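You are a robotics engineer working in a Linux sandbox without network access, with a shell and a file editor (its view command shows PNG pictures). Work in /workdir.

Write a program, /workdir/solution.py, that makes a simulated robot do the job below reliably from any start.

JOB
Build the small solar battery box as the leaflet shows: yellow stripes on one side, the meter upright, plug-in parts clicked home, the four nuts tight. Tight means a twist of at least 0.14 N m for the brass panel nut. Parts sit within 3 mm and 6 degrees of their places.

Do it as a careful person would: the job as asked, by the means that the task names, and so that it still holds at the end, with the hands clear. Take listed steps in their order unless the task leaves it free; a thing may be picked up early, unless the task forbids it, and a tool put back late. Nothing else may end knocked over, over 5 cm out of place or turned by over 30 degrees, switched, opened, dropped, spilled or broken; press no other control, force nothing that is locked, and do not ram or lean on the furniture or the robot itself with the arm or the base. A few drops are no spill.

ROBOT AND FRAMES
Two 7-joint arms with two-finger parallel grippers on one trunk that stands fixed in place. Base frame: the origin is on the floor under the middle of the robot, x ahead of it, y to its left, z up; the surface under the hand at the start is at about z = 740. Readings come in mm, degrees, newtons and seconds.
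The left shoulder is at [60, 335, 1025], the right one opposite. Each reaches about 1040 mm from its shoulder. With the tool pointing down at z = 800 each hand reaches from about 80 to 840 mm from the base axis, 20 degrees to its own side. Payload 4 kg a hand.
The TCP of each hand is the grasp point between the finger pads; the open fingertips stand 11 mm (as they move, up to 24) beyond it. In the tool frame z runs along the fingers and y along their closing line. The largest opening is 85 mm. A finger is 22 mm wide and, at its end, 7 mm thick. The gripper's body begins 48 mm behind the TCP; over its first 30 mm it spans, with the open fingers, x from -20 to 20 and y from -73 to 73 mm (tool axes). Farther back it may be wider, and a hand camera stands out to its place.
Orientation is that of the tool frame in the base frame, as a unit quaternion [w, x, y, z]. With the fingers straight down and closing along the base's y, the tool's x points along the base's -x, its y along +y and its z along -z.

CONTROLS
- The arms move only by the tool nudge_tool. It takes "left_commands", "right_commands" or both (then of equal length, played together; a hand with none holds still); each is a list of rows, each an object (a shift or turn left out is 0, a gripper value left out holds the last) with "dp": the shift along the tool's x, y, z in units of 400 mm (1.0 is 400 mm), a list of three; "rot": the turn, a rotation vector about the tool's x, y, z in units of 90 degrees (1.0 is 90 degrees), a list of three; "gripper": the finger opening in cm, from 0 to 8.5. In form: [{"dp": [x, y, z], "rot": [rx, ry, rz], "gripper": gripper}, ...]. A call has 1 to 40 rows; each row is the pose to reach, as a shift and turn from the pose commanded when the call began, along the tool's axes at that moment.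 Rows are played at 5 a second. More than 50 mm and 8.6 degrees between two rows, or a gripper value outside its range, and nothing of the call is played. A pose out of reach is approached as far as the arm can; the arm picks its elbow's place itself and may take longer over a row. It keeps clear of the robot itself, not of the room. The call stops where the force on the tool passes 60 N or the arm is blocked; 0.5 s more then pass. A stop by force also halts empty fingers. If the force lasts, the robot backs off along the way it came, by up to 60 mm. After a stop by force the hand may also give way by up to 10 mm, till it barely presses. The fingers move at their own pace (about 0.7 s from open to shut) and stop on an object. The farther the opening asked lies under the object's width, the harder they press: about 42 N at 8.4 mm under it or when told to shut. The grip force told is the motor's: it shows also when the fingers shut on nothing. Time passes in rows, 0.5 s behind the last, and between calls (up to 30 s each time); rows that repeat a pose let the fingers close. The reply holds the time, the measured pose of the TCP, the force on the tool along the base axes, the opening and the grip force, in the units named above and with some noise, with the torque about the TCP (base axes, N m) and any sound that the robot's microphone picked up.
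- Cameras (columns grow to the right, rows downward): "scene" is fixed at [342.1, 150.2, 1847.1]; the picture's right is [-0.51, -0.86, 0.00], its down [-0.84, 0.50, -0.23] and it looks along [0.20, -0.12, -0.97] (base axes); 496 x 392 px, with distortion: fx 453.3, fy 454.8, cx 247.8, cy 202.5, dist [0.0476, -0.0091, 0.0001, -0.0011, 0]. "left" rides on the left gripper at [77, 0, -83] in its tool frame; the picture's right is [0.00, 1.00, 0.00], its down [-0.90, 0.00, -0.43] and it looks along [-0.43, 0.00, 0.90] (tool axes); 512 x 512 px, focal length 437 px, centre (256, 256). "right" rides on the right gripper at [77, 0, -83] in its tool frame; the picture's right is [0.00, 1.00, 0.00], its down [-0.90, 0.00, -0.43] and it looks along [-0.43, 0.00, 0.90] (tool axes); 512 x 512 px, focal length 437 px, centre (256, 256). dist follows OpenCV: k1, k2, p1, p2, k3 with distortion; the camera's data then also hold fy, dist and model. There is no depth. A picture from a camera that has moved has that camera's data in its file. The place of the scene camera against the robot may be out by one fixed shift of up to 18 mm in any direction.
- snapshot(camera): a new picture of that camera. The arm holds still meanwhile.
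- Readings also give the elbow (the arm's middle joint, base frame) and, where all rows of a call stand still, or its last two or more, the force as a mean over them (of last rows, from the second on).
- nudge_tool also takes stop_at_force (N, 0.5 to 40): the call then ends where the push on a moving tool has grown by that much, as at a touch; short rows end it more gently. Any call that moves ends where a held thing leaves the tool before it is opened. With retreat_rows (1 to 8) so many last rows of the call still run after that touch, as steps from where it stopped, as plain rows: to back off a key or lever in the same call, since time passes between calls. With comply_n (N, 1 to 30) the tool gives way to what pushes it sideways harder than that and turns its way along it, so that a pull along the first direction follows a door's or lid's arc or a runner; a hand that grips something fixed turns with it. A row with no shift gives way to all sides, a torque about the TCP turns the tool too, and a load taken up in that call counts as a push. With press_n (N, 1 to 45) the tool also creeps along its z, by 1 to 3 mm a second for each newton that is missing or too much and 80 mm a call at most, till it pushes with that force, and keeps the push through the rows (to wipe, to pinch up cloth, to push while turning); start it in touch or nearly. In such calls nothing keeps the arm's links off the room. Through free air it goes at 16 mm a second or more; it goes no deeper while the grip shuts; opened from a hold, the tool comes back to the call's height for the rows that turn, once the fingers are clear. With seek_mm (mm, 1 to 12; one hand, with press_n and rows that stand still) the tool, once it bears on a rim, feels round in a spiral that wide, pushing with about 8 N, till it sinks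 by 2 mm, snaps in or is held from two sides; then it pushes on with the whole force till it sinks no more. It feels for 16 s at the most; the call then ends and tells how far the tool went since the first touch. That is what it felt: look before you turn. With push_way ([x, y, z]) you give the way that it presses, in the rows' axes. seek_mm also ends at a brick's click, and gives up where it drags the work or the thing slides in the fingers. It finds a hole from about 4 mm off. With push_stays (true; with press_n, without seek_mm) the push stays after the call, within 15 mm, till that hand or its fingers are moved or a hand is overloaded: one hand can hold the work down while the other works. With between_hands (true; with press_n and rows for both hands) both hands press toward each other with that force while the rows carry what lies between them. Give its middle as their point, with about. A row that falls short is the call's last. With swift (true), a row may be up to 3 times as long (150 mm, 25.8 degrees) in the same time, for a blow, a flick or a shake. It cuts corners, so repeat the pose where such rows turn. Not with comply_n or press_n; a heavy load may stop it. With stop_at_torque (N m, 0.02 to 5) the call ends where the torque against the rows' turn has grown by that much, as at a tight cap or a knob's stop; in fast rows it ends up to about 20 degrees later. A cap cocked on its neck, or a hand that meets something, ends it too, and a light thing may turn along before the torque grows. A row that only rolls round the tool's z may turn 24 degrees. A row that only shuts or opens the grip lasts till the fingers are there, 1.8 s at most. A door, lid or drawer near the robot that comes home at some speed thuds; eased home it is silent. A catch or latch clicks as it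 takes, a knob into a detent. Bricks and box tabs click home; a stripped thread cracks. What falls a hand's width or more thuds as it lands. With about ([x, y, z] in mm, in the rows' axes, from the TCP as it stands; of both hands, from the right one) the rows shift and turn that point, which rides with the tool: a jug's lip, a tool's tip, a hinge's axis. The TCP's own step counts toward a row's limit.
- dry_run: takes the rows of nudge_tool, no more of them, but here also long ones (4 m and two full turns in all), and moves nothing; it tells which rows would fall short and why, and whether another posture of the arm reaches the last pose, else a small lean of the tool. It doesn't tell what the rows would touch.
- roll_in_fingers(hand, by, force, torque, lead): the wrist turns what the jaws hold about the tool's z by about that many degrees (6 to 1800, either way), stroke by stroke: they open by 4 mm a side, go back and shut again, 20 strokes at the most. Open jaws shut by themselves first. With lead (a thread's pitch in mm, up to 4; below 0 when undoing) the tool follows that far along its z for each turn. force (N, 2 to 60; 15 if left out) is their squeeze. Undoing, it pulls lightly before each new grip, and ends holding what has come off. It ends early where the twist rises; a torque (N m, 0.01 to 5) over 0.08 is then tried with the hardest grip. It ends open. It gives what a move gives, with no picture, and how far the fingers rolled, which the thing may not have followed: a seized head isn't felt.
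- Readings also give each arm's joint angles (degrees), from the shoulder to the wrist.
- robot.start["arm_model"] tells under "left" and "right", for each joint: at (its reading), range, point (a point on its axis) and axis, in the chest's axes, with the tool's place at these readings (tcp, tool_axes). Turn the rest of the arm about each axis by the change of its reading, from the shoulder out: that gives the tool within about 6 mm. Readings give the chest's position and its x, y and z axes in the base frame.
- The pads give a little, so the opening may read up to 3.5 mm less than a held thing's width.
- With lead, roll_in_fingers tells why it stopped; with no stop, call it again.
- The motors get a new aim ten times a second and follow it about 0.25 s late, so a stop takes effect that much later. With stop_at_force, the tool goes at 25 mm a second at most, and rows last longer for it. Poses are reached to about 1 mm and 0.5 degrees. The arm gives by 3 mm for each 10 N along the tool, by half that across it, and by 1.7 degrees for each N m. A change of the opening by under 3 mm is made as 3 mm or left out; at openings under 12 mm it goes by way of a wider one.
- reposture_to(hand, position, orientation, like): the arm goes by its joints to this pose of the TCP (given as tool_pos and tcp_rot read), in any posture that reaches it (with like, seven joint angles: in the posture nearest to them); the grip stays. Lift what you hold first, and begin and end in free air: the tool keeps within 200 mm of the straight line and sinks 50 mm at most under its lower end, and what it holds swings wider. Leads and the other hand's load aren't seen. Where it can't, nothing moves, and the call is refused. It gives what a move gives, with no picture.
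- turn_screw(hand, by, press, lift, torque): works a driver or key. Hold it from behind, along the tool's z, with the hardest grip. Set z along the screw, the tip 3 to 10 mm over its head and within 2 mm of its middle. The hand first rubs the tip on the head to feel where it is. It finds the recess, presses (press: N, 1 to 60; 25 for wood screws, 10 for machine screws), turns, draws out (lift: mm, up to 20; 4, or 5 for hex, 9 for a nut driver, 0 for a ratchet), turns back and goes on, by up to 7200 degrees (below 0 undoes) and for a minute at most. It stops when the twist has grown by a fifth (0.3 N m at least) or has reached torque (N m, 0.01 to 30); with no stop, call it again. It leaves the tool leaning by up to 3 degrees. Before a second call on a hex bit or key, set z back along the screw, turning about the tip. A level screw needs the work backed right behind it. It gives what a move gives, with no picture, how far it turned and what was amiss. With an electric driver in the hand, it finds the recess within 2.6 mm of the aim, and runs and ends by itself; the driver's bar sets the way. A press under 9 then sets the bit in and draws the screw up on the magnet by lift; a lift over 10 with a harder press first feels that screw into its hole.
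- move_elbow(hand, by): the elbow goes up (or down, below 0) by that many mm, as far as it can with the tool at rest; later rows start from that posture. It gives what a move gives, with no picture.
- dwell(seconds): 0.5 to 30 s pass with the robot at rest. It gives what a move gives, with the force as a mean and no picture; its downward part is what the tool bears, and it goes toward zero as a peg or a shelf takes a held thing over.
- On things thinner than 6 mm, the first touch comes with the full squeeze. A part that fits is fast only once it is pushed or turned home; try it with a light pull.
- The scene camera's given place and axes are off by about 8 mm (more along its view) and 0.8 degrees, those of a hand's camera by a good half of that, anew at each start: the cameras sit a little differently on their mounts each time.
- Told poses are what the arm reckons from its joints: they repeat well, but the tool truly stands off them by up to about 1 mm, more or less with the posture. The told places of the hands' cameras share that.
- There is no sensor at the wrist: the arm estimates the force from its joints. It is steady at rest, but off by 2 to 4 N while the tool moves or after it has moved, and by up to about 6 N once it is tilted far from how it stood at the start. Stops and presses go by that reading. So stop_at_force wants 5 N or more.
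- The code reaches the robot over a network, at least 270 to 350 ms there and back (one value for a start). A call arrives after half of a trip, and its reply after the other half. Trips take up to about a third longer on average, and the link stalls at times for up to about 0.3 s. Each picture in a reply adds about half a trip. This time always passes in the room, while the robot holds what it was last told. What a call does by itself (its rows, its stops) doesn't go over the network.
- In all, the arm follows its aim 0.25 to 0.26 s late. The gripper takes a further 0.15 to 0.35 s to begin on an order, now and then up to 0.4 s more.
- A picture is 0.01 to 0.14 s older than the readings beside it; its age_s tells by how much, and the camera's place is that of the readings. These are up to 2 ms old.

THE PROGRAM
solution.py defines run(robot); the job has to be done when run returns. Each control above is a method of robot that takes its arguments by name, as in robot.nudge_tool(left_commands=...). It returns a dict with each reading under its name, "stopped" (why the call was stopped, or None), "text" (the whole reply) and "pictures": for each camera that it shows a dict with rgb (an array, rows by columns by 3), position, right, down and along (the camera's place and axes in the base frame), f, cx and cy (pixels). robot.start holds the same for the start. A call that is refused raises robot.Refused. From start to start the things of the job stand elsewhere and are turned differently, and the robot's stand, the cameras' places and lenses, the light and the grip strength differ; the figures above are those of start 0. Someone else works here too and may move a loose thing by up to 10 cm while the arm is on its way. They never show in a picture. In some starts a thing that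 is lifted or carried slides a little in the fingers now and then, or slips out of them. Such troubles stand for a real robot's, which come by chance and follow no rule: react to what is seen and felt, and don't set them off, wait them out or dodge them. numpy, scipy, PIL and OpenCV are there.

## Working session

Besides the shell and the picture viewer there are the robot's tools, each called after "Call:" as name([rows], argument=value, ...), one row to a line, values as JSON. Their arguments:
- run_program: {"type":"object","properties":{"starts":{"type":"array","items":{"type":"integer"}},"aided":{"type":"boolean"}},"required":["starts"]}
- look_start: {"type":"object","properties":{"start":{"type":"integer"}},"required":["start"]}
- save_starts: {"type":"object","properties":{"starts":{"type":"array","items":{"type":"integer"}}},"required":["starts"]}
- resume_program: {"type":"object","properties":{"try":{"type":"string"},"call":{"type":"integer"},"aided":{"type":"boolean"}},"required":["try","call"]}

Start 0 reads:
time: 0.0
left_tool_pos: [440.3, 134.3, 1055.4]
left_tcp_rot: [-0.001, -0.002, 1.0, -0.001]
left_wrist_force: [0.0, 0.0, 0.0]
left_moment: [0.0, 0.0, 0.0]
left_finger_gap: 85.2
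left_finger_force: 0.2
left_joint angles: [-0.7, 21.1, -40.2, 84.0, 13.5, 79.8, 139.9]
left_elbow: [207.0, 339.1, 1419.0]
right_tool_pos: [502.1, -209.2, 1029.5]
right_tcp_rot: [0.0, 0.001, 1.0, 0.0]
right_wrist_force: [0.0, 0.0, 0.0]
right_moment: [0.0, 0.0, 0.0]
right_finger_gap: 85.2
right_finger_force: 0.1
right_joint angles: [-16.7, 30.1, -52.6, 81.6, 23.9, 79.9, 143.7]
right_elbow: [254.9, -396.9, 1391.1]
chest position: [0.0, -0.2, 1024.7]
chest axes: [[1.0, -0.0002, 0.0], [0.0002, 1.0, 0.0], [0.0, 0.0, 1.0]]
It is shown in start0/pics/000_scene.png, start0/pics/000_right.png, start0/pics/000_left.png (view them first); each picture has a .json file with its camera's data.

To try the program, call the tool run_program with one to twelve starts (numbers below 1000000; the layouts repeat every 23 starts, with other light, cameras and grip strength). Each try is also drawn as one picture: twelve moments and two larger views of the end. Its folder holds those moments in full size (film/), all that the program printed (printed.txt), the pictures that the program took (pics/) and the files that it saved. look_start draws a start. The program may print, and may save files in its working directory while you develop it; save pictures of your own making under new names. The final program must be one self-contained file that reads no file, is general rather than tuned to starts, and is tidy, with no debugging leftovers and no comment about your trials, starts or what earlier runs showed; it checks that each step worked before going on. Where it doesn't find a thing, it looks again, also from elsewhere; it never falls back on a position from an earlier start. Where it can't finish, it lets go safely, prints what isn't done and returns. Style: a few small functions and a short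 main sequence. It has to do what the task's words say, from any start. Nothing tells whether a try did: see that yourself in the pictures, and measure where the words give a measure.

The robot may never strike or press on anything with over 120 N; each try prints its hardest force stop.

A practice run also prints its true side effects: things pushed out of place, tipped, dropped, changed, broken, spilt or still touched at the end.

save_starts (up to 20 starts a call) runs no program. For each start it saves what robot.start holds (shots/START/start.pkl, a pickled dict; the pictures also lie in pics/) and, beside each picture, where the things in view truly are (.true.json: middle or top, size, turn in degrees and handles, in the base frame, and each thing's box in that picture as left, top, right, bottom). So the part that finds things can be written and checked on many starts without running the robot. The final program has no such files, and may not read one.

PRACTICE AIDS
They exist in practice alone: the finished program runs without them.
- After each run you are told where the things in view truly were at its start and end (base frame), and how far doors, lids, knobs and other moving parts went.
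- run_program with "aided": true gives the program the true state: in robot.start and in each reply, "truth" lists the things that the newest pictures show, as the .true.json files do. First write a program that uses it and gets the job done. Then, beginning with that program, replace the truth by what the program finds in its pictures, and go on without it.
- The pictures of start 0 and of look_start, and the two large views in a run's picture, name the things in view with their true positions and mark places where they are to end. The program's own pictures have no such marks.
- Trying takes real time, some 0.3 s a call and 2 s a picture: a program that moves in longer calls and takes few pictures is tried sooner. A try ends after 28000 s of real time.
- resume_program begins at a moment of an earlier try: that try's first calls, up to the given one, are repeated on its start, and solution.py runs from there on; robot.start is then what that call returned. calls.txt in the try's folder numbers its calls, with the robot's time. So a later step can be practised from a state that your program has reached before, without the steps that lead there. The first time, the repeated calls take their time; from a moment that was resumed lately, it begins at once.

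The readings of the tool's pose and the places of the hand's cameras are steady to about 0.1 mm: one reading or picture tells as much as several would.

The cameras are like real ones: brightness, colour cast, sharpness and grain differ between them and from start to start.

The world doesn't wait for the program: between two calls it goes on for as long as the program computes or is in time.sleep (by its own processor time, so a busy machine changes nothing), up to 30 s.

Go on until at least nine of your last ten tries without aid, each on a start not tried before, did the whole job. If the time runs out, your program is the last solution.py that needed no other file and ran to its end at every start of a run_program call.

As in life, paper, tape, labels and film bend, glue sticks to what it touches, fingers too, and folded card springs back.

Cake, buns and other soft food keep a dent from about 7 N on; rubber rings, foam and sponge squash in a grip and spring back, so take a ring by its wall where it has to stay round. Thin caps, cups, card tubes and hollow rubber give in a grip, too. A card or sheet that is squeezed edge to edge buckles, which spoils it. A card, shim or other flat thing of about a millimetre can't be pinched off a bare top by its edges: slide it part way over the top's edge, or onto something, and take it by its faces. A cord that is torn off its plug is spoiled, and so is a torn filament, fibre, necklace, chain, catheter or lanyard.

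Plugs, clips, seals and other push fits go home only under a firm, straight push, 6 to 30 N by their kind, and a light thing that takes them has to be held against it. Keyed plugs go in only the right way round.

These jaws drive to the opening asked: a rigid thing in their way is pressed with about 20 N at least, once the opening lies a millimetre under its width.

```bash
cd /workdir; ls -laR . | head -50; cat start0/pics/*.json; nproc; free -g; python3 -V
```

```text
.:
total 16
drwxr-xr-x  4 agent agent 4096 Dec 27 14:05 .
drwxr-xr-x 22 root  root  4096 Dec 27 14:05 ..
drwxr-xr-x  2 agent agent 4096 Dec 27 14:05 pics
drwxr-xr-x  3 agent agent 4096 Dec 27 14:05 start0

./pics:
total 8
drwxr-xr-x 2 agent agent 4096 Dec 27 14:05 .
drwxr-xr-x 4 agent agent 4096 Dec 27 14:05 ..

./start0:
total 12
drwxr-xr-x 3 agent agent 4096 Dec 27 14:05 .
drwxr-xr-x 4 agent agent 4096 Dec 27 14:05 ..
drwxr-xr-x 2 agent agent 4096 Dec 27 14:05 pics

./start0/pics:
total 1132
drwxr-xr-x 2 agent agent   4096 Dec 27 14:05 .
drwxr-xr-x 3 agent agent   4096 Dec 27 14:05 ..
-rw-r--r-- 1 agent agent    195 Jan  1  1970 000_left.json
-rw-r--r-- 1 agent agent 394879 Jan  1  1970 000_left.png
-rw-r--r-- 1 agent agent    195 Jan  1  1970 000_right.json
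-rw-r--r-- 1 agent agent 379898 Jan  1  1970 000_right.png
-rw-r--r-- 1 agent agent    276 Jan  1  1970 000_scene.json
-rw-r--r-- 1 agent agent 357277 Jan  1  1970 000_scene.png
{"position": [363.8, 133.3, 1138.8], "right": [-0.0055, 1.0, -0.0029], "down": [0.9032, 0.0062, 0.4291], "along": [0.4291, -0.0003, -0.9032], "f": 437.3, "cx": 256.0, "cy": 256.0, "age_s": 0.044}{"position": [424.5, -208.4, 1112.8], "right": [0.0002, 1.0, -0.0007], "down": [0.9026, 0.0001, 0.4307], "along": [0.4307, -0.0007, -0.9026], "f": 437.3, "cx": 256.0, "cy": 256.0, "age_s": 0.018}{"position": [342.1, 150.2, 1847.1], "right": [-0.5122, -0.8589, 0.0], "down": [-0.8351, 0.4981, -0.2336], "along": [0.2006, -0.1197, -0.9723], "f": 453.3, "cx": 247.8, "cy": 202.5, "fy": 454.8, "dist": [0.0476, -0.0091, 0.0001, -0.0011, 0], "model": "radial", "age_s": 0.084}2
               total        used        free      shared  buff/cache   available
Mem:               3           0           3           0           0           3
Swap:              0           0           0
Python 3.13.15
```

View /workdir/start0/pics/000_scene.png

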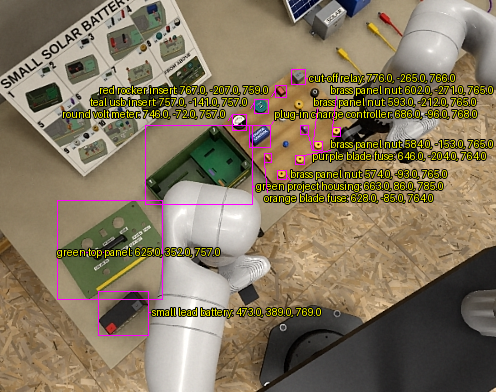

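View /workdir/start0/pics/000_right.png

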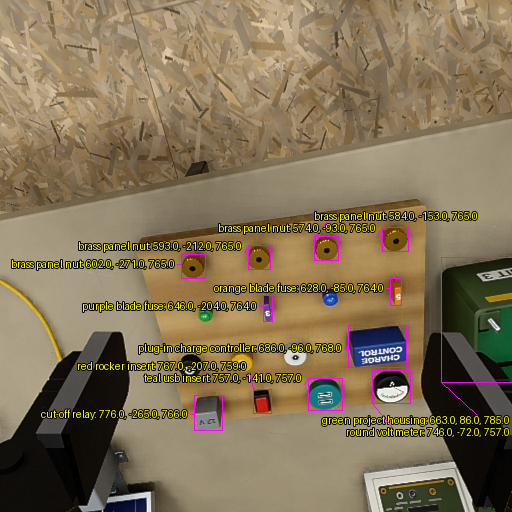

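View /workdir/start0/pics/000_left.png

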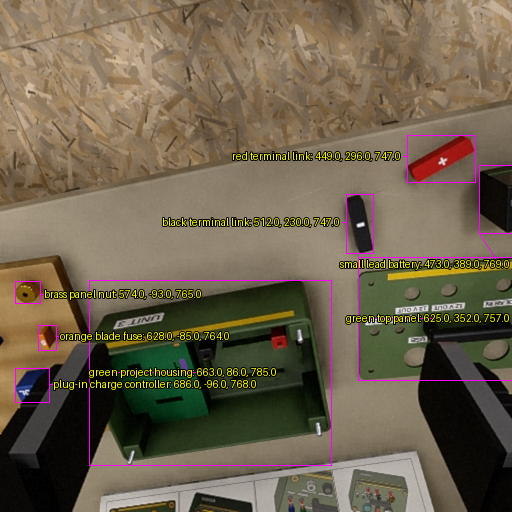

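Call:
save_starts(starts=[0,1,2,3,4,5,6,7,8,9,10,11])

```text
shots/0: start.pkl, pics/000_scene.true.json, pics/000_right.true.json, pics/000_left.true.json
shots/1: start.pkl, pics/000_scene.true.json, pics/000_right.true.json, pics/000_left.true.json
shots/2: start.pkl, pics/000_scene.true.json, pics/000_right.true.json, pics/000_left.true.json
shots/3: start.pkl, pics/000_scene.true.json, pics/000_right.true.json, pics/000_left.true.json
shots/4: start.pkl, pics/000_scene.true.json, pics/000_right.true.json, pics/000_left.true.json
shots/5: start.pkl, pics/000_scene.true.json, pics/000_right.true.json, pics/000_left.true.json
shots/6: start.pkl, pics/000_scene.true.json, pics/000_right.true.json, pics/000_left.true.json
shots/7: start.pkl, pics/000_scene.true.json, pics/000_right.true.json, pics/000_left.true.json
shots/8: start.pkl, pics/000_scene.true.json, pics/000_right.true.json, pics/000_left.true.json
shots/9: start.pkl, pics/000_scene.true.json, pics/000_right.true.json, pics/000_left.true.json
shots/10: start.pkl, pics/000_scene.true.json, pics/000_right.true.json, pics/000_left.true.json
shots/11: start.pkl, pics/000_scene.true.json, pics/000_right.true.json, pics/000_left.true.json
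```

Call:
look_start(start=1)

```text
time: 0.0
left_tool_pos: [447.5, 106.3, 1085.7]
left_tcp_rot: [0.0, 0.0, 1.0, 0.0]
left_wrist_force: [0.0, 0.0, 0.0]
left_moment: [0.0, 0.0, 0.0]
left_finger_gap: 85.3
left_finger_force: 0.2
left_joint angles: [12.9, 20.7, -25.6, 75.8, 8.8, 85.4, 142.3]
left_elbow: [204.1, 302.9, 1419.1]
right_tool_pos: [412.8, -202.5, 1092.9]
right_tcp_rot: [0.0, 0.001, 1.0, 0.0]
right_wrist_force: [0.0, 0.0, 0.0]
right_moment: [0.0, 0.0, 0.0]
right_finger_gap: 85.3
right_finger_force: 0.0
right_joint angles: [-29.5, 19.4, -68.1, 87.0, 18.0, 85.7, 141.1]
right_elbow: [171.9, -404.1, 1424.0]
chest position: [0.2, 0.1, 1024.8]
chest axes: [[1.0, 0.0, 0.0], [0.0, 1.0, 0.0], [0.0, 0.0, 1.0]]
pictures: runs/002_start1/pics/000_scene.png, runs/002_start1/pics/000_right.png, runs/002_start1/pics/000_left.png
```

```bash
cd /workdir; ls -R shots/0 runs; cat shots/0/pics/*.true.json | python3 -c "
import sys
print(sys.stdin.read())"; python3 -c "
import pickle
d=pickle.load(open('shots/0/start.pkl','rb'))
for k,v in d.items():
    if k=='pictures':
        for c,p in v.items(): print(c,{a:(b.shape if hasattr(b,'shape') else b) for a,b in p.items()})
    else: print(k,v)
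"
```

```text
runs:
002_start1

runs/002_start1:
pics

runs/002_start1/pics:
000_left.json
000_left.png
000_right.json
000_right.png
000_scene.json
000_scene.png

shots/0:
pics
start.pkl

shots/0/pics:
000_left.json
000_left.png
000_left.true.json
000_right.json
000_right.png
000_right.true.json
000_scene.json
000_scene.png
000_scene.true.json
{"time_s": 0.0, "things": [{"name": "green project housing", "centre": [663.0, 86.0, 785.0], "size": [220.0, 140.0, 90.0], "yaw": -78.0, "tilt": 0, "foot_top_z": [740.0, 830.0], "box": [89, 280, 331, 465]}, {"name": "small lead battery", "centre": [473.0, 389.0, 769.0], "size": [97.0, 43.0, 58.0], "yaw": -78.0, "tilt": 0, "foot_top_z": [740.0, 798.0], "box": [479, 165, 512, 233]}, {"name": "green top panel", "centre": [625.0, 352.0, 757.0], "size": [220.0, 140.0, 34.0], "yaw": -84.0, "tilt": 0, "foot_top_z": [740.0, 774.0], "handles": [[625.0, 352.0, 767.0]], "box": [358, 257, 512, 380]}, {"name": "red terminal link", "centre": [449.0, 296.0, 747.0], "size": [14.0, 54.0, 15.0], "yaw": -148.0, "tilt": 0, "foot_top_z": [740.0, 755.0], "box": [407, 135, 475, 182]}, {"name": "black terminal link", "centre": [512.0, 230.0, 747.0], "size": [14.0, 54.0, 15.0], "yaw": 106.0, "tilt": 0, "foot_top_z": [740.0, 755.0], "box": [346, 194, 373, 253]}, {"name": "plug-in charge controller", "centre": [686.0, -96.0, 768.0], "size": [50.0, 24.0, 36.0], "yaw": -81.0, "tilt": 0, "foot_top_z": [750.0, 786.0], "box": [15, 368, 49, 402]}, {"name": "cut-off relay", "centre": [776.0, -265.0, 766.0], "size": [24.0, 24.0, 33.0], "yaw": -81.0, "tilt": 0, "foot_top_z": [750.0, 783.0]}, {"name": "purple blade fuse", "centre": [646.0, -204.0, 764.0], "size": [6.0, 19.0, 24.0], "yaw": -81.0, "tilt": 0, "foot_top_z": [751.0, 776.0]}, {"name": "orange blade fuse",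 "centre": [628.0, -85.0, 764.0], "size": [6.0, 19.0, 24.0], "yaw": -81.0, "tilt": 0, "foot_top_z": [751.0, 776.0], "box": [38, 325, 56, 350]}, {"name": "brass panel nut", "centre": [574.0, -93.0, 765.0], "size": [20.0, 20.0, 14.0], "yaw": -81.0, "tilt": 0, "foot_top_z": [758.0, 772.0], "box": [15, 281, 40, 303]}, {"name": "brass panel nut", "centre": [584.0, -153.0, 765.0], "size": [20.0, 20.0, 14.0], "yaw": -81.0, "tilt": 0, "foot_top_z": [758.0, 772.0]}, {"name": "brass panel nut", "centre": [593.0, -212.0, 765.0], "size": [20.0, 20.0, 14.0], "yaw": -81.0, "tilt": 0, "foot_top_z": [758.0, 772.0]}, {"name": "brass panel nut", "centre": [602.0, -271.0, 765.0], "size": [20.0, 20.0, 14.0], "yaw": -81.0, "tilt": 0, "foot_top_z": [758.0, 772.0]}, {"name": "round volt meter", "centre": [746.0, -72.0, 757.0], "size": [37.0, 37.0, 23.0], "yaw": -81.0, "tilt": 0, "foot_top_z": [746.0, 769.0]}, {"name": "teal usb insert", "centre": [757.0, -141.0, 757.0], "size": [35.0, 35.0, 23.0], "yaw": -81.0, "tilt": 0, "foot_top_z": [746.0, 769.0]}, {"name": "red rocker insert", "centre": [767.0, -207.0, 759.0], "size": [17.0, 24.0, 26.0], "yaw": -81.0, "tilt": 0, "foot_top_z": [746.0, 772.0]}]}{"time_s": 0.0, "things": [{"name": "green project housing", "centre": [663.0, 86.0, 785.0], "size": [220.0, 140.0, 90.0], "yaw": -78.0, "tilt": 0, "foot_top_z": [740.0, 830.0], "box": [441, 257, 512, 382]}, {"name": "small lead battery", "centre": [473.0, 389.0, 769.0], "size": [97.0, 43.0, 58.0], "yaw": -78.0, "tilt": 0, "foot_top_z": [740.0, 798.0]}, {"name": "green top panel", "centre": [625.0, 352.0, 757.0], "size": [220.0, 140.0, 34.0], "yaw": -84.0, "tilt": 0, "foot_top_z": [740.0, 774.0], "handles": [[625.0, 352.0, 767.0]]}, {"name": "red terminal link", "centre": [449.0, 296.0, 747.0], "size":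 [14.0, 54.0, 15.0], "yaw": -148.0, "tilt": 0, "foot_top_z": [740.0, 755.0]}, {"name": "black terminal link", "centre": [512.0, 230.0, 747.0], "size": [14.0, 54.0, 15.0], "yaw": 106.0, "tilt": 0, "foot_top_z": [740.0, 755.0]}, {"name": "plug-in charge controller", "centre": [686.0, -96.0, 768.0], "size": [50.0, 24.0, 36.0], "yaw": -81.0, "tilt": 0, "foot_top_z": [750.0, 786.0], "box": [348, 325, 406, 367]}, {"name": "cut-off relay", "centre": [776.0, -265.0, 766.0], "size": [24.0, 24.0, 33.0], "yaw": -81.0, "tilt": 0, "foot_top_z": [750.0, 783.0], "box": [194, 395, 222, 430]}, {"name": "purple blade fuse", "centre": [646.0, -204.0, 764.0], "size": [6.0, 19.0, 24.0], "yaw": -81.0, "tilt": 0, "foot_top_z": [751.0, 776.0], "box": [263, 295, 272, 321]}, {"name": "orange blade fuse", "centre": [628.0, -85.0, 764.0], "size": [6.0, 19.0, 24.0], "yaw": -81.0, "tilt": 0, "foot_top_z": [751.0, 776.0], "box": [390, 278, 401, 305]}, {"name": "brass panel nut", "centre": [574.0, -93.0, 765.0], "size": [20.0, 20.0, 14.0], "yaw": -81.0, "tilt": 0, "foot_top_z": [758.0, 772.0], "box": [382, 227, 408, 251]}, {"name": "brass panel nut", "centre": [584.0, -153.0, 765.0], "size": [20.0, 20.0, 14.0], "yaw": -81.0, "tilt": 0, "foot_top_z": [758.0, 772.0], "box": [314, 236, 338, 260]}, {"name": "brass panel nut", "centre": [593.0, -212.0, 765.0], "size": [20.0, 20.0, 14.0], "yaw": -81.0, "tilt": 0, "foot_top_z": [758.0, 772.0], "box": [248, 245, 270, 269]}, {"name": "brass panel nut", "centre": [602.0, -271.0, 765.0], "size": [20.0, 20.0, 14.0], "yaw": -81.0, "tilt": 0, "foot_top_z": [758.0, 772.0], "box": [181, 254, 205, 278]}, {"name": "round volt meter", "centre": [746.0, -72.0, 757.0], "size": [37.0, 37.0, 23.0], "yaw": -81.0, "tilt": 0, "foot_top_z": [746.0, 769.0], "box": [372, 370, 410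, 403]}, {"name": "teal usb insert", "centre": [757.0, -141.0, 757.0], "size": [35.0, 35.0, 23.0], "yaw": -81.0, "tilt": 0, "foot_top_z": [746.0, 769.0], "box": [308, 378, 342, 410]}, {"name": "red rocker insert", "centre": [767.0, -207.0, 759.0], "size": [17.0, 24.0, 26.0], "yaw": -81.0, "tilt": 0, "foot_top_z": [746.0, 772.0], "box": [253, 389, 271, 413]}]}{"time_s": 0.0, "things": [{"name": "green project housing", "centre": [663.0, 86.0, 785.0], "size": [220.0, 140.0, 90.0], "yaw": -78.0, "tilt": 0, "foot_top_z": [740.0, 830.0], "box": [145, 125, 252, 204]}, {"name": "small lead battery", "centre": [473.0, 389.0, 769.0], "size": [97.0, 43.0, 58.0], "yaw": -78.0, "tilt": 0, "foot_top_z": [740.0, 798.0], "box": [98, 291, 148, 335]}, {"name": "green top panel", "centre": [625.0, 352.0, 757.0], "size": [220.0, 140.0, 34.0], "yaw": -84.0, "tilt": 0, "foot_top_z": [740.0, 774.0], "handles": [[625.0, 352.0, 767.0]], "box": [57, 200, 162, 299]}, {"name": "red terminal link", "centre": [449.0, 296.0, 747.0], "size": [14.0, 54.0, 15.0], "yaw": -148.0, "tilt": 0, "foot_top_z": [740.0, 755.0]}, {"name": "black terminal link", "centre": [512.0, 230.0, 747.0], "size": [14.0, 54.0, 15.0], "yaw": 106.0, "tilt": 0, "foot_top_z": [740.0, 755.0]}, {"name": "plug-in charge controller", "centre": [686.0, -96.0, 768.0], "size": [50.0, 24.0, 36.0], "yaw": -81.0, "tilt": 0, "foot_top_z": [750.0, 786.0], "box": [249, 125, 270, 147]}, {"name": "cut-off relay", "centre": [776.0, -265.0, 766.0], "size": [24.0, 24.0, 33.0], "yaw": -81.0, "tilt": 0, "foot_top_z": [750.0, 783.0], "box": [291, 69, 305, 84]}, {"name": "purple blade fuse", "centre": [646.0, -204.0, 764.0], "size": [6.0, 19.0, 24.0], "yaw": -81.0, "tilt": 0, "foot_top_z": [751.0, 776.0], "box": [300, 125, 308, 134]}, {"name": "orange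 blade fuse", "centre": [628.0, -85.0, 764.0], "size": [6.0, 19.0, 24.0], "yaw": -81.0, "tilt": 0, "foot_top_z": [751.0, 776.0], "box": [264, 153, 271, 162]}, {"name": "brass panel nut", "centre": [574.0, -93.0, 765.0], "size": [20.0, 20.0, 14.0], "yaw": -81.0, "tilt": 0, "foot_top_z": [758.0, 772.0], "box": [277, 170, 286, 179]}, {"name": "brass panel nut", "centre": [584.0, -153.0, 765.0], "size": [20.0, 20.0, 14.0], "yaw": -81.0, "tilt": 0, "foot_top_z": [758.0, 772.0], "box": [295, 155, 304, 164]}, {"name": "brass panel nut", "centre": [593.0, -212.0, 765.0], "size": [20.0, 20.0, 14.0], "yaw": -81.0, "tilt": 0, "foot_top_z": [758.0, 772.0], "box": [313, 141, 322, 150]}, {"name": "brass panel nut", "centre": [602.0, -271.0, 765.0], "size": [20.0, 20.0, 14.0], "yaw": -81.0, "tilt": 0, "foot_top_z": [758.0, 772.0], "box": [332, 127, 340, 136]}, {"name": "round volt meter", "centre": [746.0, -72.0, 757.0], "size": [37.0, 37.0, 23.0], "yaw": -81.0, "tilt": 0, "foot_top_z": [746.0, 769.0], "box": [232, 114, 246, 130]}, {"name": "teal usb insert", "centre": [757.0, -141.0, 757.0], "size": [35.0, 35.0, 23.0], "yaw": -81.0, "tilt": 0, "foot_top_z": [746.0, 769.0], "box": [254, 99, 268, 113]}, {"name": "red rocker insert", "centre": [767.0, -207.0, 759.0], "size": [17.0, 24.0, 26.0], "yaw": -81.0, "tilt": 0, "foot_top_z": [746.0, 772.0], "box": [275, 85, 286, 97]}]}
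stopped None
text time: 0.0
left_tool_pos: [440.3, 134.3, 1055.4]
left_tcp_rot: [-0.001, -0.002, 1.0, -0.001]
left_wrist_force: [0.0, 0.0, 0.0]
left_moment: [0.0, 0.0, 0.0]
left_finger_gap: 85.2
left_finger_force: 0.2
left_joint angles: [-0.7, 21.1, -40.2, 84.0, 13.5, 79.8, 139.9]
left_elbow: [207.0, 339.1, 1419.0]
right_tool_pos: [502.1, -209.2, 1029.5]
right_tcp_rot: [0.0, 0.001, 1.0, 0.0]
right_wrist_force: [0.0, 0.0, 0.0]
right_moment: [0.0, 0.0, 0.0]
right_finger_gap: 85.2
right_finger_force: 0.1
right_joint angles: [-16.7, 30.1, -52.6, 81.6, 23.9, 79.9, 143.7]
right_elbow: [254.9, -396.9, 1391.1]
chest position: [0.0, -0.2, 1024.7]
chest axes: [[1.0, -0.0002, 0.0], [0.0002, 1.0, 0.0], [0.0, 0.0, 1.0]]
time 0.0
left_tool_pos [440.3, 134.3, 1055.4]
left_tcp_rot [-0.001, -0.002, 1.0, -0.001]
left_wrist_force [0.0, 0.0, 0.0]
left_moment [0.0, 0.0, 0.0]
left_finger_gap 85.2
left_finger_force 0.2
left_joint angles [-0.7, 21.1, -40.2, 84.0, 13.5, 79.8, 139.9]
left_elbow [207.0, 339.1, 1419.0]
right_tool_pos [502.1, -209.2, 1029.5]
right_tcp_rot [0.0, 0.001, 1.0, 0.0]
right_wrist_force [0.0, 0.0, 0.0]
right_moment [0.0, 0.0, 0.0]
right_finger_gap 85.2
right_finger_force 0.1
right_joint angles [-16.7, 30.1, -52.6, 81.6, 23.9, 79.9, 143.7]
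right_elbow [254.9, -396.9, 1391.1]
chest position [0.0, -0.2, 1024.7]
chest axes [[1.0, -0.0002, 0.0], [0.0002, 1.0, 0.0], [0.0, 0.0, 1.0]]
scene {'position': (3,), 'right': (3,), 'down': (3,), 'along': (3,), 'f': 453.3, 'cx': 247.8, 'cy': 202.5, 'fy': 454.8, 'dist': (5,), 'model': 'radial', 'age_s': 0.084, 'rgb': (392, 496, 3)}
right {'position': (3,), 'right': (3,), 'down': (3,), 'along': (3,), 'f': 437.3, 'cx': 256.0, 'cy': 256.0, 'age_s': 0.018, 'rgb': (512, 512, 3)}
left {'position': (3,), 'right': (3,), 'down': (3,), 'along': (3,), 'f': 437.3, 'cx': 256.0, 'cy': 256.0, 'age_s': 0.044, 'rgb': (512, 512, 3)}
arm_model {'left': {'at': [-0.75, 21.07, -40.15, 84.05, 13.46, 79.82, 139.88], 'range': [[-175.0, 175.0], [-126.0, 126.0], [-175.0, 175.0], [2.0, 145.0], [-175.0, 175.0], [-117.0, 117.0], [-175.0, 175.0]], 'point': [[60.0, 330.0, -128.4], [59.9, 335.4, 0.0], [135.5, 342.7, 196.3], [207.4, 338.8, 394.1], [360.9, 202.2, 358.8], [440.8, 135.2, 340.1], [440.4, 134.7, 172.6]], 'axis': [[0.0, 0.0, -1.0], [-0.013, 0.9999, 0.0], [0.3595, 0.0047, 0.9331], [0.5917, 0.7721, -0.2319], [0.7549, -0.6316, -0.1766], [0.6413, 0.7673, -0.0029], [-0.0017, -0.0023, -1.0]], 'slides': [False, False, False, False, False, False, False], 'tcp': [440.1, 134.3, 30.6], 'tool_axes': [[-1.0, -0.0041, 0.0017], [-0.0041, 1.0, -0.0023], [-0.0017, -0.0023, -1.0]]}, 'right': {'at': [-16.75, 30.09, -52.62, 81.6, 23.88, 79.93, 143.67], 'range': [[-175.0, 175.0], [-126.0, 126.0], [-175.0, 175.0], [2.0, 145.0], [-175.0, 175.0], [-117.0, 117.0], [-175.0, 175.0]], 'point': [[60.0, -330.0, -128.4], [58.5, -335.1, 0.0], [157.6, -371.6, 182.0], [255.5, -397.1, 366.6], [418.0, -270.8, 332.7], [502.0, -209.0, 314.2], [502.0, -208.9, 146.8]], 'axis': [[0.0, 0.0, 1.0], [0.2882, 0.9576, 0.0], [-0.48, 0.1445, -0.8653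], [-0.4835, 0.7795, 0.3984], [-0.7943, -0.5819, 0.1746], [-0.591, 0.8067, -0.0003], [-0.0003, 0.0002, 1.0]], 'slides': [False, False, False, False, False, False, False], 'tcp': [502.0, -208.9, 4.7], 'tool_axes': [[-1.0, 0.0017, -0.0003], [0.0017, 1.0, -0.0002], [0.0003, -0.0002, -1.0]]}}
```

View /workdir/runs/002_start1/pics/000_scene.png

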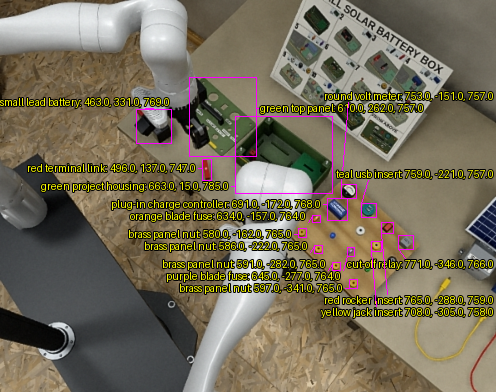

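Call:
save_starts(starts=[12,13,14,15,16,17,18,19,20,21,22])

```text
shots/12: start.pkl, pics/000_scene.true.json, pics/000_right.true.json, pics/000_left.true.json
shots/13: start.pkl, pics/000_scene.true.json, pics/000_right.true.json, pics/000_left.true.json
shots/14: start.pkl, pics/000_scene.true.json, pics/000_right.true.json, pics/000_left.true.json
shots/15: start.pkl, pics/000_scene.true.json, pics/000_right.true.json, pics/000_left.true.json
shots/16: start.pkl, pics/000_scene.true.json, pics/000_right.true.json, pics/000_left.true.json
shots/17: start.pkl, pics/000_scene.true.json, pics/000_right.true.json, pics/000_left.true.json
shots/18: start.pkl, pics/000_scene.true.json, pics/000_right.true.json, pics/000_left.true.json
shots/19: start.pkl, pics/000_scene.true.json, pics/000_right.true.json, pics/000_left.true.json
shots/20: start.pkl, pics/000_scene.true.json, pics/000_right.true.json, pics/000_left.true.json
shots/21: start.pkl, pics/000_scene.true.json, pics/000_right.true.json, pics/000_left.true.json
shots/22: start.pkl, pics/000_scene.true.json, pics/000_right.true.json, pics/000_left.true.json
```

```bash
cd /workdir; cat > lst.py <<'E'
import json,sys,pickle
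for s in range(23):
    try: t=json.load(open(f'shots/{s}/pics/000_scene.true.json'))['things']
    except Exception as e: continue
    d=pickle.load(open(f'shots/{s}/start.pkl','rb'))
    print('---',s,len(t), d['left_tool_pos'],d['right_tool_pos'],d['pictures']['scene']['position'])
    for x in t:
        if s<3 or any(k in x['name'] for k in ['housing','top panel','battery','link','relay','jack','lamp','led']): print('   ',x['name'],x['centre'],x['size'] if s<3 else '',x['yaw'],x['tilt'])
E
python3 lst.py
```

```text
--- 0 16 [440.3, 134.3, 1055.4] [502.1, -209.2, 1029.5] [ 342.1  150.2 1847.1]
    green project housing [663.0, 86.0, 785.0] [220.0, 140.0, 90.0] -78.0 0
    small lead battery [473.0, 389.0, 769.0] [97.0, 43.0, 58.0] -78.0 0
    green top panel [625.0, 352.0, 757.0] [220.0, 140.0, 34.0] -84.0 0
    red terminal link [449.0, 296.0, 747.0] [14.0, 54.0, 15.0] -148.0 0
    black terminal link [512.0, 230.0, 747.0] [14.0, 54.0, 15.0] 106.0 0
    plug-in charge controller [686.0, -96.0, 768.0] [50.0, 24.0, 36.0] -81.0 0
    cut-off relay [776.0, -265.0, 766.0] [24.0, 24.0, 33.0] -81.0 0
    purple blade fuse [646.0, -204.0, 764.0] [6.0, 19.0, 24.0] -81.0 0
    orange blade fuse [628.0, -85.0, 764.0] [6.0, 19.0, 24.0] -81.0 0
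    brass panel nut [574.0, -93.0, 765.0] [20.0, 20.0, 14.0] -81.0 0
    brass panel nut [584.0, -153.0, 765.0] [20.0, 20.0, 14.0] -81.0 0
    brass panel nut [593.0, -212.0, 765.0] [20.0, 20.0, 14.0] -81.0 0
    brass panel nut [602.0, -271.0, 765.0] [20.0, 20.0, 14.0] -81.0 0
    round volt meter [746.0, -72.0, 757.0] [37.0, 37.0, 23.0] -81.0 0
    teal usb insert [757.0, -141.0, 757.0] [35.0, 35.0, 23.0] -81.0 0
    red rocker insert [767.0, -207.0, 759.0] [17.0, 24.0, 26.0] -81.0 0
--- 1 16 [447.5, 106.3, 1085.7] [412.8, -202.5, 1092.9] [ 211.6 -381.5 2100.8]
    green project housing [663.0, 15.0, 785.0] [220.0, 140.0, 90.0] -78.0 0
    small lead battery [463.0, 331.0, 769.0] [97.0, 43.0, 58.0] -90.0 0
    green top panel [610.0, 262.0, 757.0] [220.0, 140.0, 34.0] -83.0 0
    red terminal link [496.0, 137.0, 747.0] [14.0, 54.0, 15.0] -28.0 0
    plug-in charge controller [691.0, -172.0, 768.0] [50.0, 24.0, 36.0] -85.0 0
    cut-off relay [771.0, -346.0, 766.0] [24.0, 24.0, 33.0] -85.0 0
    purple blade fuse [645.0, -277.0, 764.0] [6.0, 19.0, 24.0] -85.0 0
    orange blade fuse [634.0, -157.0, 764.0] [6.0, 19.0, 24.0] -85.0 0
    brass panel nut [580.0, -162.0, 765.0] [20.0, 20.0, 14.0] -85.0 0
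    brass panel nut [586.0, -222.0, 765.0] [20.0, 20.0, 14.0] -85.0 0
    brass panel nut [591.0, -282.0, 765.0] [20.0, 20.0, 14.0] -85.0 0
    brass panel nut [597.0, -341.0, 765.0] [20.0, 20.0, 14.0] -85.0 0
    round volt meter [753.0, -151.0, 757.0] [37.0, 37.0, 23.0] -85.0 0
    teal usb insert [759.0, -221.0, 757.0] [35.0, 35.0, 23.0] -85.0 0
    red rocker insert [765.0, -288.0, 759.0] [17.0, 24.0, 26.0] -85.0 0
    yellow jack insert [708.0, -305.0, 758.0] [22.0, 22.0, 24.0] -85.0 0
--- 2 16 [421.3, 185.6, 1072.5] [477.8, -259.9, 1033.5] [ 428.8   27.  1857. ]
    green project housing [663.0, 86.0, 785.0] [220.0, 140.0, 90.0] -78.0 0
    small lead battery [473.0, 389.0, 769.0] [97.0, 43.0, 58.0] -78.0 0
    green top panel [621.0, 345.0, 757.0] [220.0, 140.0, 34.0] -78.0 0
    red terminal link [528.0, 203.0, 747.0] [14.0, 54.0, 15.0] 148.0 0
    black terminal link [482.0, 250.0, 747.0] [14.0, 54.0, 15.0] -2.0 0
    plug-in charge controller [692.0, -91.0, 768.0] [50.0, 24.0, 36.0] -67.0 0
    cut-off relay [819.0, -233.0, 766.0] [24.0, 24.0, 33.0] -67.0 0
    purple blade fuse [678.0, -205.0, 764.0] [6.0, 19.0, 24.0] -67.0 0
    orange blade fuse [632.0, -94.0, 764.0] [6.0, 19.0, 24.0] -67.0 0
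    brass panel nut [582.0, -115.0, 765.0] [20.0, 20.0, 14.0] -67.0 0
    brass panel nut [605.0, -170.0, 765.0] [20.0, 20.0, 14.0] -67.0 0
    brass panel nut [628.0, -226.0, 765.0] [20.0, 20.0, 14.0] -67.0 0
    brass panel nut [651.0, -281.0, 765.0] [20.0, 20.0, 14.0] -67.0 0
    round volt meter [744.0, -53.0, 757.0] [37.0, 37.0, 23.0] -67.0 0
    teal usb insert [771.0, -118.0, 757.0] [35.0, 35.0, 23.0] -67.0 0
    red rocker insert [797.0, -180.0, 759.0] [17.0, 24.0, 26.0] -67.0 0
--- 3 16 [425.0, 176.2, 1076.0] [486.0, -243.3, 1048.6] [ 425.1  -28.5 1875.4]
    green project housing [663.0, 86.0, 785.0]  -78.0 0
    small lead battery [473.0, 389.0, 769.0]  -78.0 0
    green top panel [621.0, 351.0, 757.0]  -79.0 0
    red terminal link [494.0, 177.0, 747.0]  152.0 0
    black terminal link [485.0, 235.0, 747.0]  135.0 0
    cut-off relay [780.0, -270.0, 766.0]  -77.0 0
--- 4 16 [514.7, 175.6, 1034.8] [535.2, -326.4, 996.3] [ 250.2  -64.9 1820.7]
    green project housing [663.0, 86.0, 785.0]  -78.0 0
    small lead battery [481.0, 364.0, 769.0]  -84.0 0
    green top panel [610.0, 348.0, 757.0]  -79.0 0
    red terminal link [491.0, 177.0, 747.0]  43.0 0
    black terminal link [480.0, 258.0, 747.0]  42.0 0
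    cut-off relay [798.0, -254.0, 766.0]  -78.0 0
--- 5 16 [468.8, 274.4, 1012.2] [522.7, -147.4, 1029.8] [ 392.9   73.3 1839.2]
    green project housing [628.0, 192.0, 785.0]  -78.0 0
    small lead battery [424.0, 544.0, 769.0]  -143.0 0
    green top panel [578.0, 441.0, 757.0]  -79.0 0
    red terminal link [433.0, 331.0, 747.0]  -130.0 0
    black terminal link [477.0, 73.0, 747.0]  -107.0 0
    cut-off relay [773.0, -134.0, 766.0]  -79.0 0
--- 6 16 [445.4, 115.0, 1043.9] [473.9, -266.2, 1059.2] [ 265.7  -86.1 1815.3]
    green project housing [663.0, 86.0, 785.0]  -78.0 0
    small lead battery [473.0, 389.0, 769.0]  -78.0 0
    green top panel [620.0, 347.0, 757.0]  -78.0 0
    red terminal link [482.0, 229.0, 747.0]  -55.0 0
    black terminal link [517.0, 187.0, 747.0]  -142.0 0
    cut-off relay [795.0, -257.0, 766.0]  -82.0 0
--- 7 16 [440.8, 129.9, 1043.6] [482.1, -355.4, 1062.8] [ 520.4 -346.8 1811.7]
    green project housing [693.0, 52.0, 785.0]  -80.0 0
    small lead battery [501.0, 363.0, 769.0]  -87.0 0
    green top panel [655.0, 313.0, 757.0]  -76.0 0
    red terminal link [518.0, 122.0, 747.0]  -112.0 0
    black terminal link [556.0, 162.0, 747.0]  -99.0 0
    cut-off relay [804.0, -298.0, 766.0]  -78.0 0
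--- 8 16 [422.5, 181.8, 1066.8] [488.7, -238.1, 999.8] [ 289.8  -25.4 1822.4]
    green project housing [663.0, 86.0, 785.0]  -78.0 0
    small lead battery [469.0, 446.0, 769.0]  -147.0 0
    green top panel [620.0, 347.0, 757.0]  -78.0 0
    red terminal link [492.0, 271.0, 747.0]  -92.0 0
    black terminal link [530.0, 202.0, 747.0]  -108.0 0
    cut-off relay [817.0, -247.0, 766.0]  -72.0 0
--- 9 16 [430.5, 162.8, 1078.9] [429.2, -164.5, 1097.4] [ 392.5  169.6 1855.5]
    green project housing [663.0, 157.0, 785.0]  -78.0 0
    small lead battery [468.0, 474.0, 769.0]  -81.0 0
    green top panel [613.0, 410.0, 757.0]  -78.0 0
    red terminal link [478.0, 335.0, 747.0]  -123.0 0
    black terminal link [523.0, 266.0, 747.0]  21.0 0
    cut-off relay [796.0, -193.0, 766.0]  -74.0 0
--- 10 16 [446.1, 110.0, 1074.0] [467.7, -276.6, 1089.3] [ 506.  -325.3 1829.8]
    green project housing [698.0, 50.0, 785.0]  -78.0 0
    small lead battery [509.0, 354.0, 769.0]  -78.0 0
    green top panel [655.0, 312.0, 757.0]  -78.0 0
    red terminal link [523.0, 244.0, 747.0]  -78.0 0
    black terminal link [530.0, 133.0, 747.0]  -115.0 0
    cut-off relay [811.0, -318.0, 766.0]  -84.0 0
--- 11 16 [507.4, 195.3, 1018.7] [487.3, -241.3, 1006.3] [ 310.8  -19.4 1822.3]
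    green project housing [698.0, 121.0, 785.0]  -78.0 0
    small lead battery [495.0, 471.0, 769.0]  48.0 0
    green top panel [665.0, 387.0, 757.0]  -78.0 0
    red terminal link [492.0, 324.0, 747.0]  -117.0 0
    black terminal link [541.0, 254.0, 747.0]  -164.0 0
    cut-off relay [826.0, -223.0, 766.0]  -78.0 0
--- 12 16 [473.8, 266.1, 1053.5] [494.8, -225.7, 1022.9] [ 362.  -158.7 1799.2]
    green project housing [628.0, 192.0, 785.0]  -78.0 0
    small lead battery [438.0, 495.0, 769.0]  -78.0 0
    green top panel [583.0, 442.0, 757.0]  -86.0 0
    red terminal link [448.0, 287.0, 747.0]  -172.0 0
    black terminal link [506.0, 82.0, 747.0]  144.0 0
    cut-off relay [768.0, -135.0, 766.0]  -75.0 0
--- 13 16 [434.7, 150.3, 1054.8] [452.0, -302.3, 1045.5] [ 456.1 -146.3 1850.4]
    green project housing [663.0, 86.0, 785.0]  -78.0 0
    small lead battery [470.0, 395.0, 769.0]  -80.0 0
    green top panel [619.0, 341.0, 757.0]  -68.0 0
    red terminal link [451.0, 291.0, 747.0]  -101.0 0
    black terminal link [486.0, 226.0, 747.0]  147.0 0
    cut-off relay [793.0, -261.0, 766.0]  -73.0 0
--- 14 16 [424.9, 176.0, 1060.5] [473.0, -267.1, 1041.5] [ 368.4  314.8 1805.1]
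    green project housing [663.0, 86.0, 785.0]  -78.0 0
    small lead battery [477.0, 381.0, 769.0]  -80.0 0
    green top panel [621.0, 343.0, 757.0]  -77.0 0
    red terminal link [517.0, 204.0, 747.0]  125.0 0
    black terminal link [489.0, 256.0, 747.0]  -166.0 0
    cut-off relay [785.0, -253.0, 766.0]  -79.0 0
--- 15 16 [485.0, 245.3, 1052.4] [489.7, -236.1, 1023.1] [ 423.    44.8 1872.5]
    green project housing [663.0, 157.0, 785.0]  -78.0 0
    small lead battery [468.0, 453.0, 769.0]  -94.0 0
    green top panel [620.0, 418.0, 757.0]  -78.0 0
    red terminal link [484.0, 325.0, 747.0]  -82.0 0
    black terminal link [533.0, 275.0, 747.0]  65.0 0
    cut-off relay [796.0, -191.0, 766.0]  -71.0 0
--- 16 16 [514.5, 174.3, 1036.4] [441.3, -130.3, 1067.6] [ 454.3 -194.1 1832.7]
    green project housing [663.0, 157.0, 785.0]  -78.0 0
    small lead battery [477.0, 447.0, 769.0]  -81.0 0
    green top panel [616.0, 429.0, 757.0]  -99.0 0
    red terminal link [474.0, 284.0, 747.0]  135.0 0
    black terminal link [515.0, 254.0, 747.0]  -96.0 0
    cut-off relay [793.0, -198.0, 766.0]  -85.0 0
--- 17 16 [434.7, 149.8, 1100.6] [532.1, -332.2, 1009.9] [  98.6 -140.  2128.8]
    green project housing [663.0, 86.0, 785.0]  -78.0 0
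    small lead battery [469.0, 398.0, 769.0]  -82.0 0
    green top panel [610.0, 339.0, 757.0]  -85.0 0
    red terminal link [470.0, 204.0, 747.0]  -100.0 0
    black terminal link [525.0, -26.0, 747.0]  18.0 0
    cut-off relay [777.0, -262.0, 766.0]  -78.0 0
--- 18 16 [503.2, 207.7, 1020.2] [510.8, -185.5, 1045.3] [ 456.4    4.3 1867.6]
    green project housing [698.0, 121.0, 785.0]  -78.0 0
    small lead battery [508.0, 424.0, 769.0]  -78.0 0
    green top panel [649.0, 376.0, 757.0]  -69.0 0
    red terminal link [540.0, 203.0, 747.0]  -59.0 0
    black terminal link [530.0, 280.0, 747.0]  -168.0 0
    cut-off relay [814.0, -243.0, 766.0]  -78.0 0
--- 19 16 [416.3, 196.0, 1097.1] [469.0, -274.6, 1080.6] [ 428.1  178.3 1846. ]
    green project housing [698.0, 121.0, 785.0]  -78.0 0
    small lead battery [509.0, 424.0, 769.0]  -78.0 0
    green top panel [651.0, 376.0, 757.0]  -74.0 0
    red terminal link [470.0, 348.0, 747.0]  36.0 0
    black terminal link [526.0, 232.0, 747.0]  115.0 0
    cut-off relay [829.0, -217.0, 766.0]  -76.0 0
--- 20 16 [473.8, 266.1, 1017.4] [489.8, -235.7, 1071.9] [ 269.1 -104.5 2175.7]
    green project housing [663.0, 157.0, 785.0]  -78.0 0
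    small lead battery [473.0, 460.0, 769.0]  -78.0 0
    green top panel [620.0, 418.0, 757.0]  -78.0 0
    red terminal link [502.0, 351.0, 747.0]  -87.0 0
    black terminal link [474.0, 278.0, 747.0]  70.0 0
    cut-off relay [801.0, -191.0, 766.0]  -79.0 0
--- 21 16 [491.8, 321.4, 1002.2] [426.2, -173.2, 1099.1] [ 298.9  135.5 1830.7]
    green project housing [628.0, 192.0, 785.0]  -78.0 0
    small lead battery [437.0, 490.0, 769.0]  -89.0 0
    green top panel [589.0, 447.0, 757.0]  -88.0 0
    red terminal link [430.0, 317.0, 747.0]  -30.0 0
    black terminal link [496.0, 302.0, 747.0]  9.0 0
    cut-off relay [803.0, -127.0, 766.0]  -70.0 0
--- 22 16 [443.3, 122.7, 1090.6] [402.5, -221.9, 1099.9] [ 518.  -361.6 1822.3]
    green project housing [698.0, 51.0, 785.0]  -78.0 0
    small lead battery [516.0, 298.0, 769.0]  -86.0 0
    green top panel [666.0, 318.0, 757.0]  -94.0 0
    red terminal link [513.0, 133.0, 747.0]  -167.0 0
    black terminal link [585.0, 153.0, 747.0]  -44.0 0
    cut-off relay [829.0, -296.0, 766.0]  -81.0 0
```

```bash
cd /workdir; python3 -c "
import pickle
from PIL import Image
import numpy as np
ims=[]
for s in [0,1,2,3,5,7]:
    d=pickle.load(open(f'shots/{s}/start.pkl','rb'))
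    ims.append(Image.fromarray(d['pictures']['scene']['rgb']))
W=Image.new('RGB',(496*3,392*2))
for i,m in enumerate(ims): W.paste(m,((i%3)*496,(i//3)*392))
W.save('pics/m.png')
d=pickle.load(open(f'shots/0/start.pkl','rb'))
W=Image.new('RGB',(2048,1024))
W.paste(Image.fromarray(d['pictures']['left']['rgb']).rotate(180).resize((1024,1024),Image.LANCZOS),(0,0))
W.paste(Image.fromarray(d['pictures']['right']['rgb']).rotate(180).resize((1024,1024),Image.LANCZOS),(1024,0))
W.save('pics/m2.png')
"; python3 -c "
import cv2,scipy,numpy;print(cv2.__version__,scipy.__version__,numpy.__version__)"; pip list 2>/dev/null
```

```text
4.12.0 1.16.1 2.3.5
```

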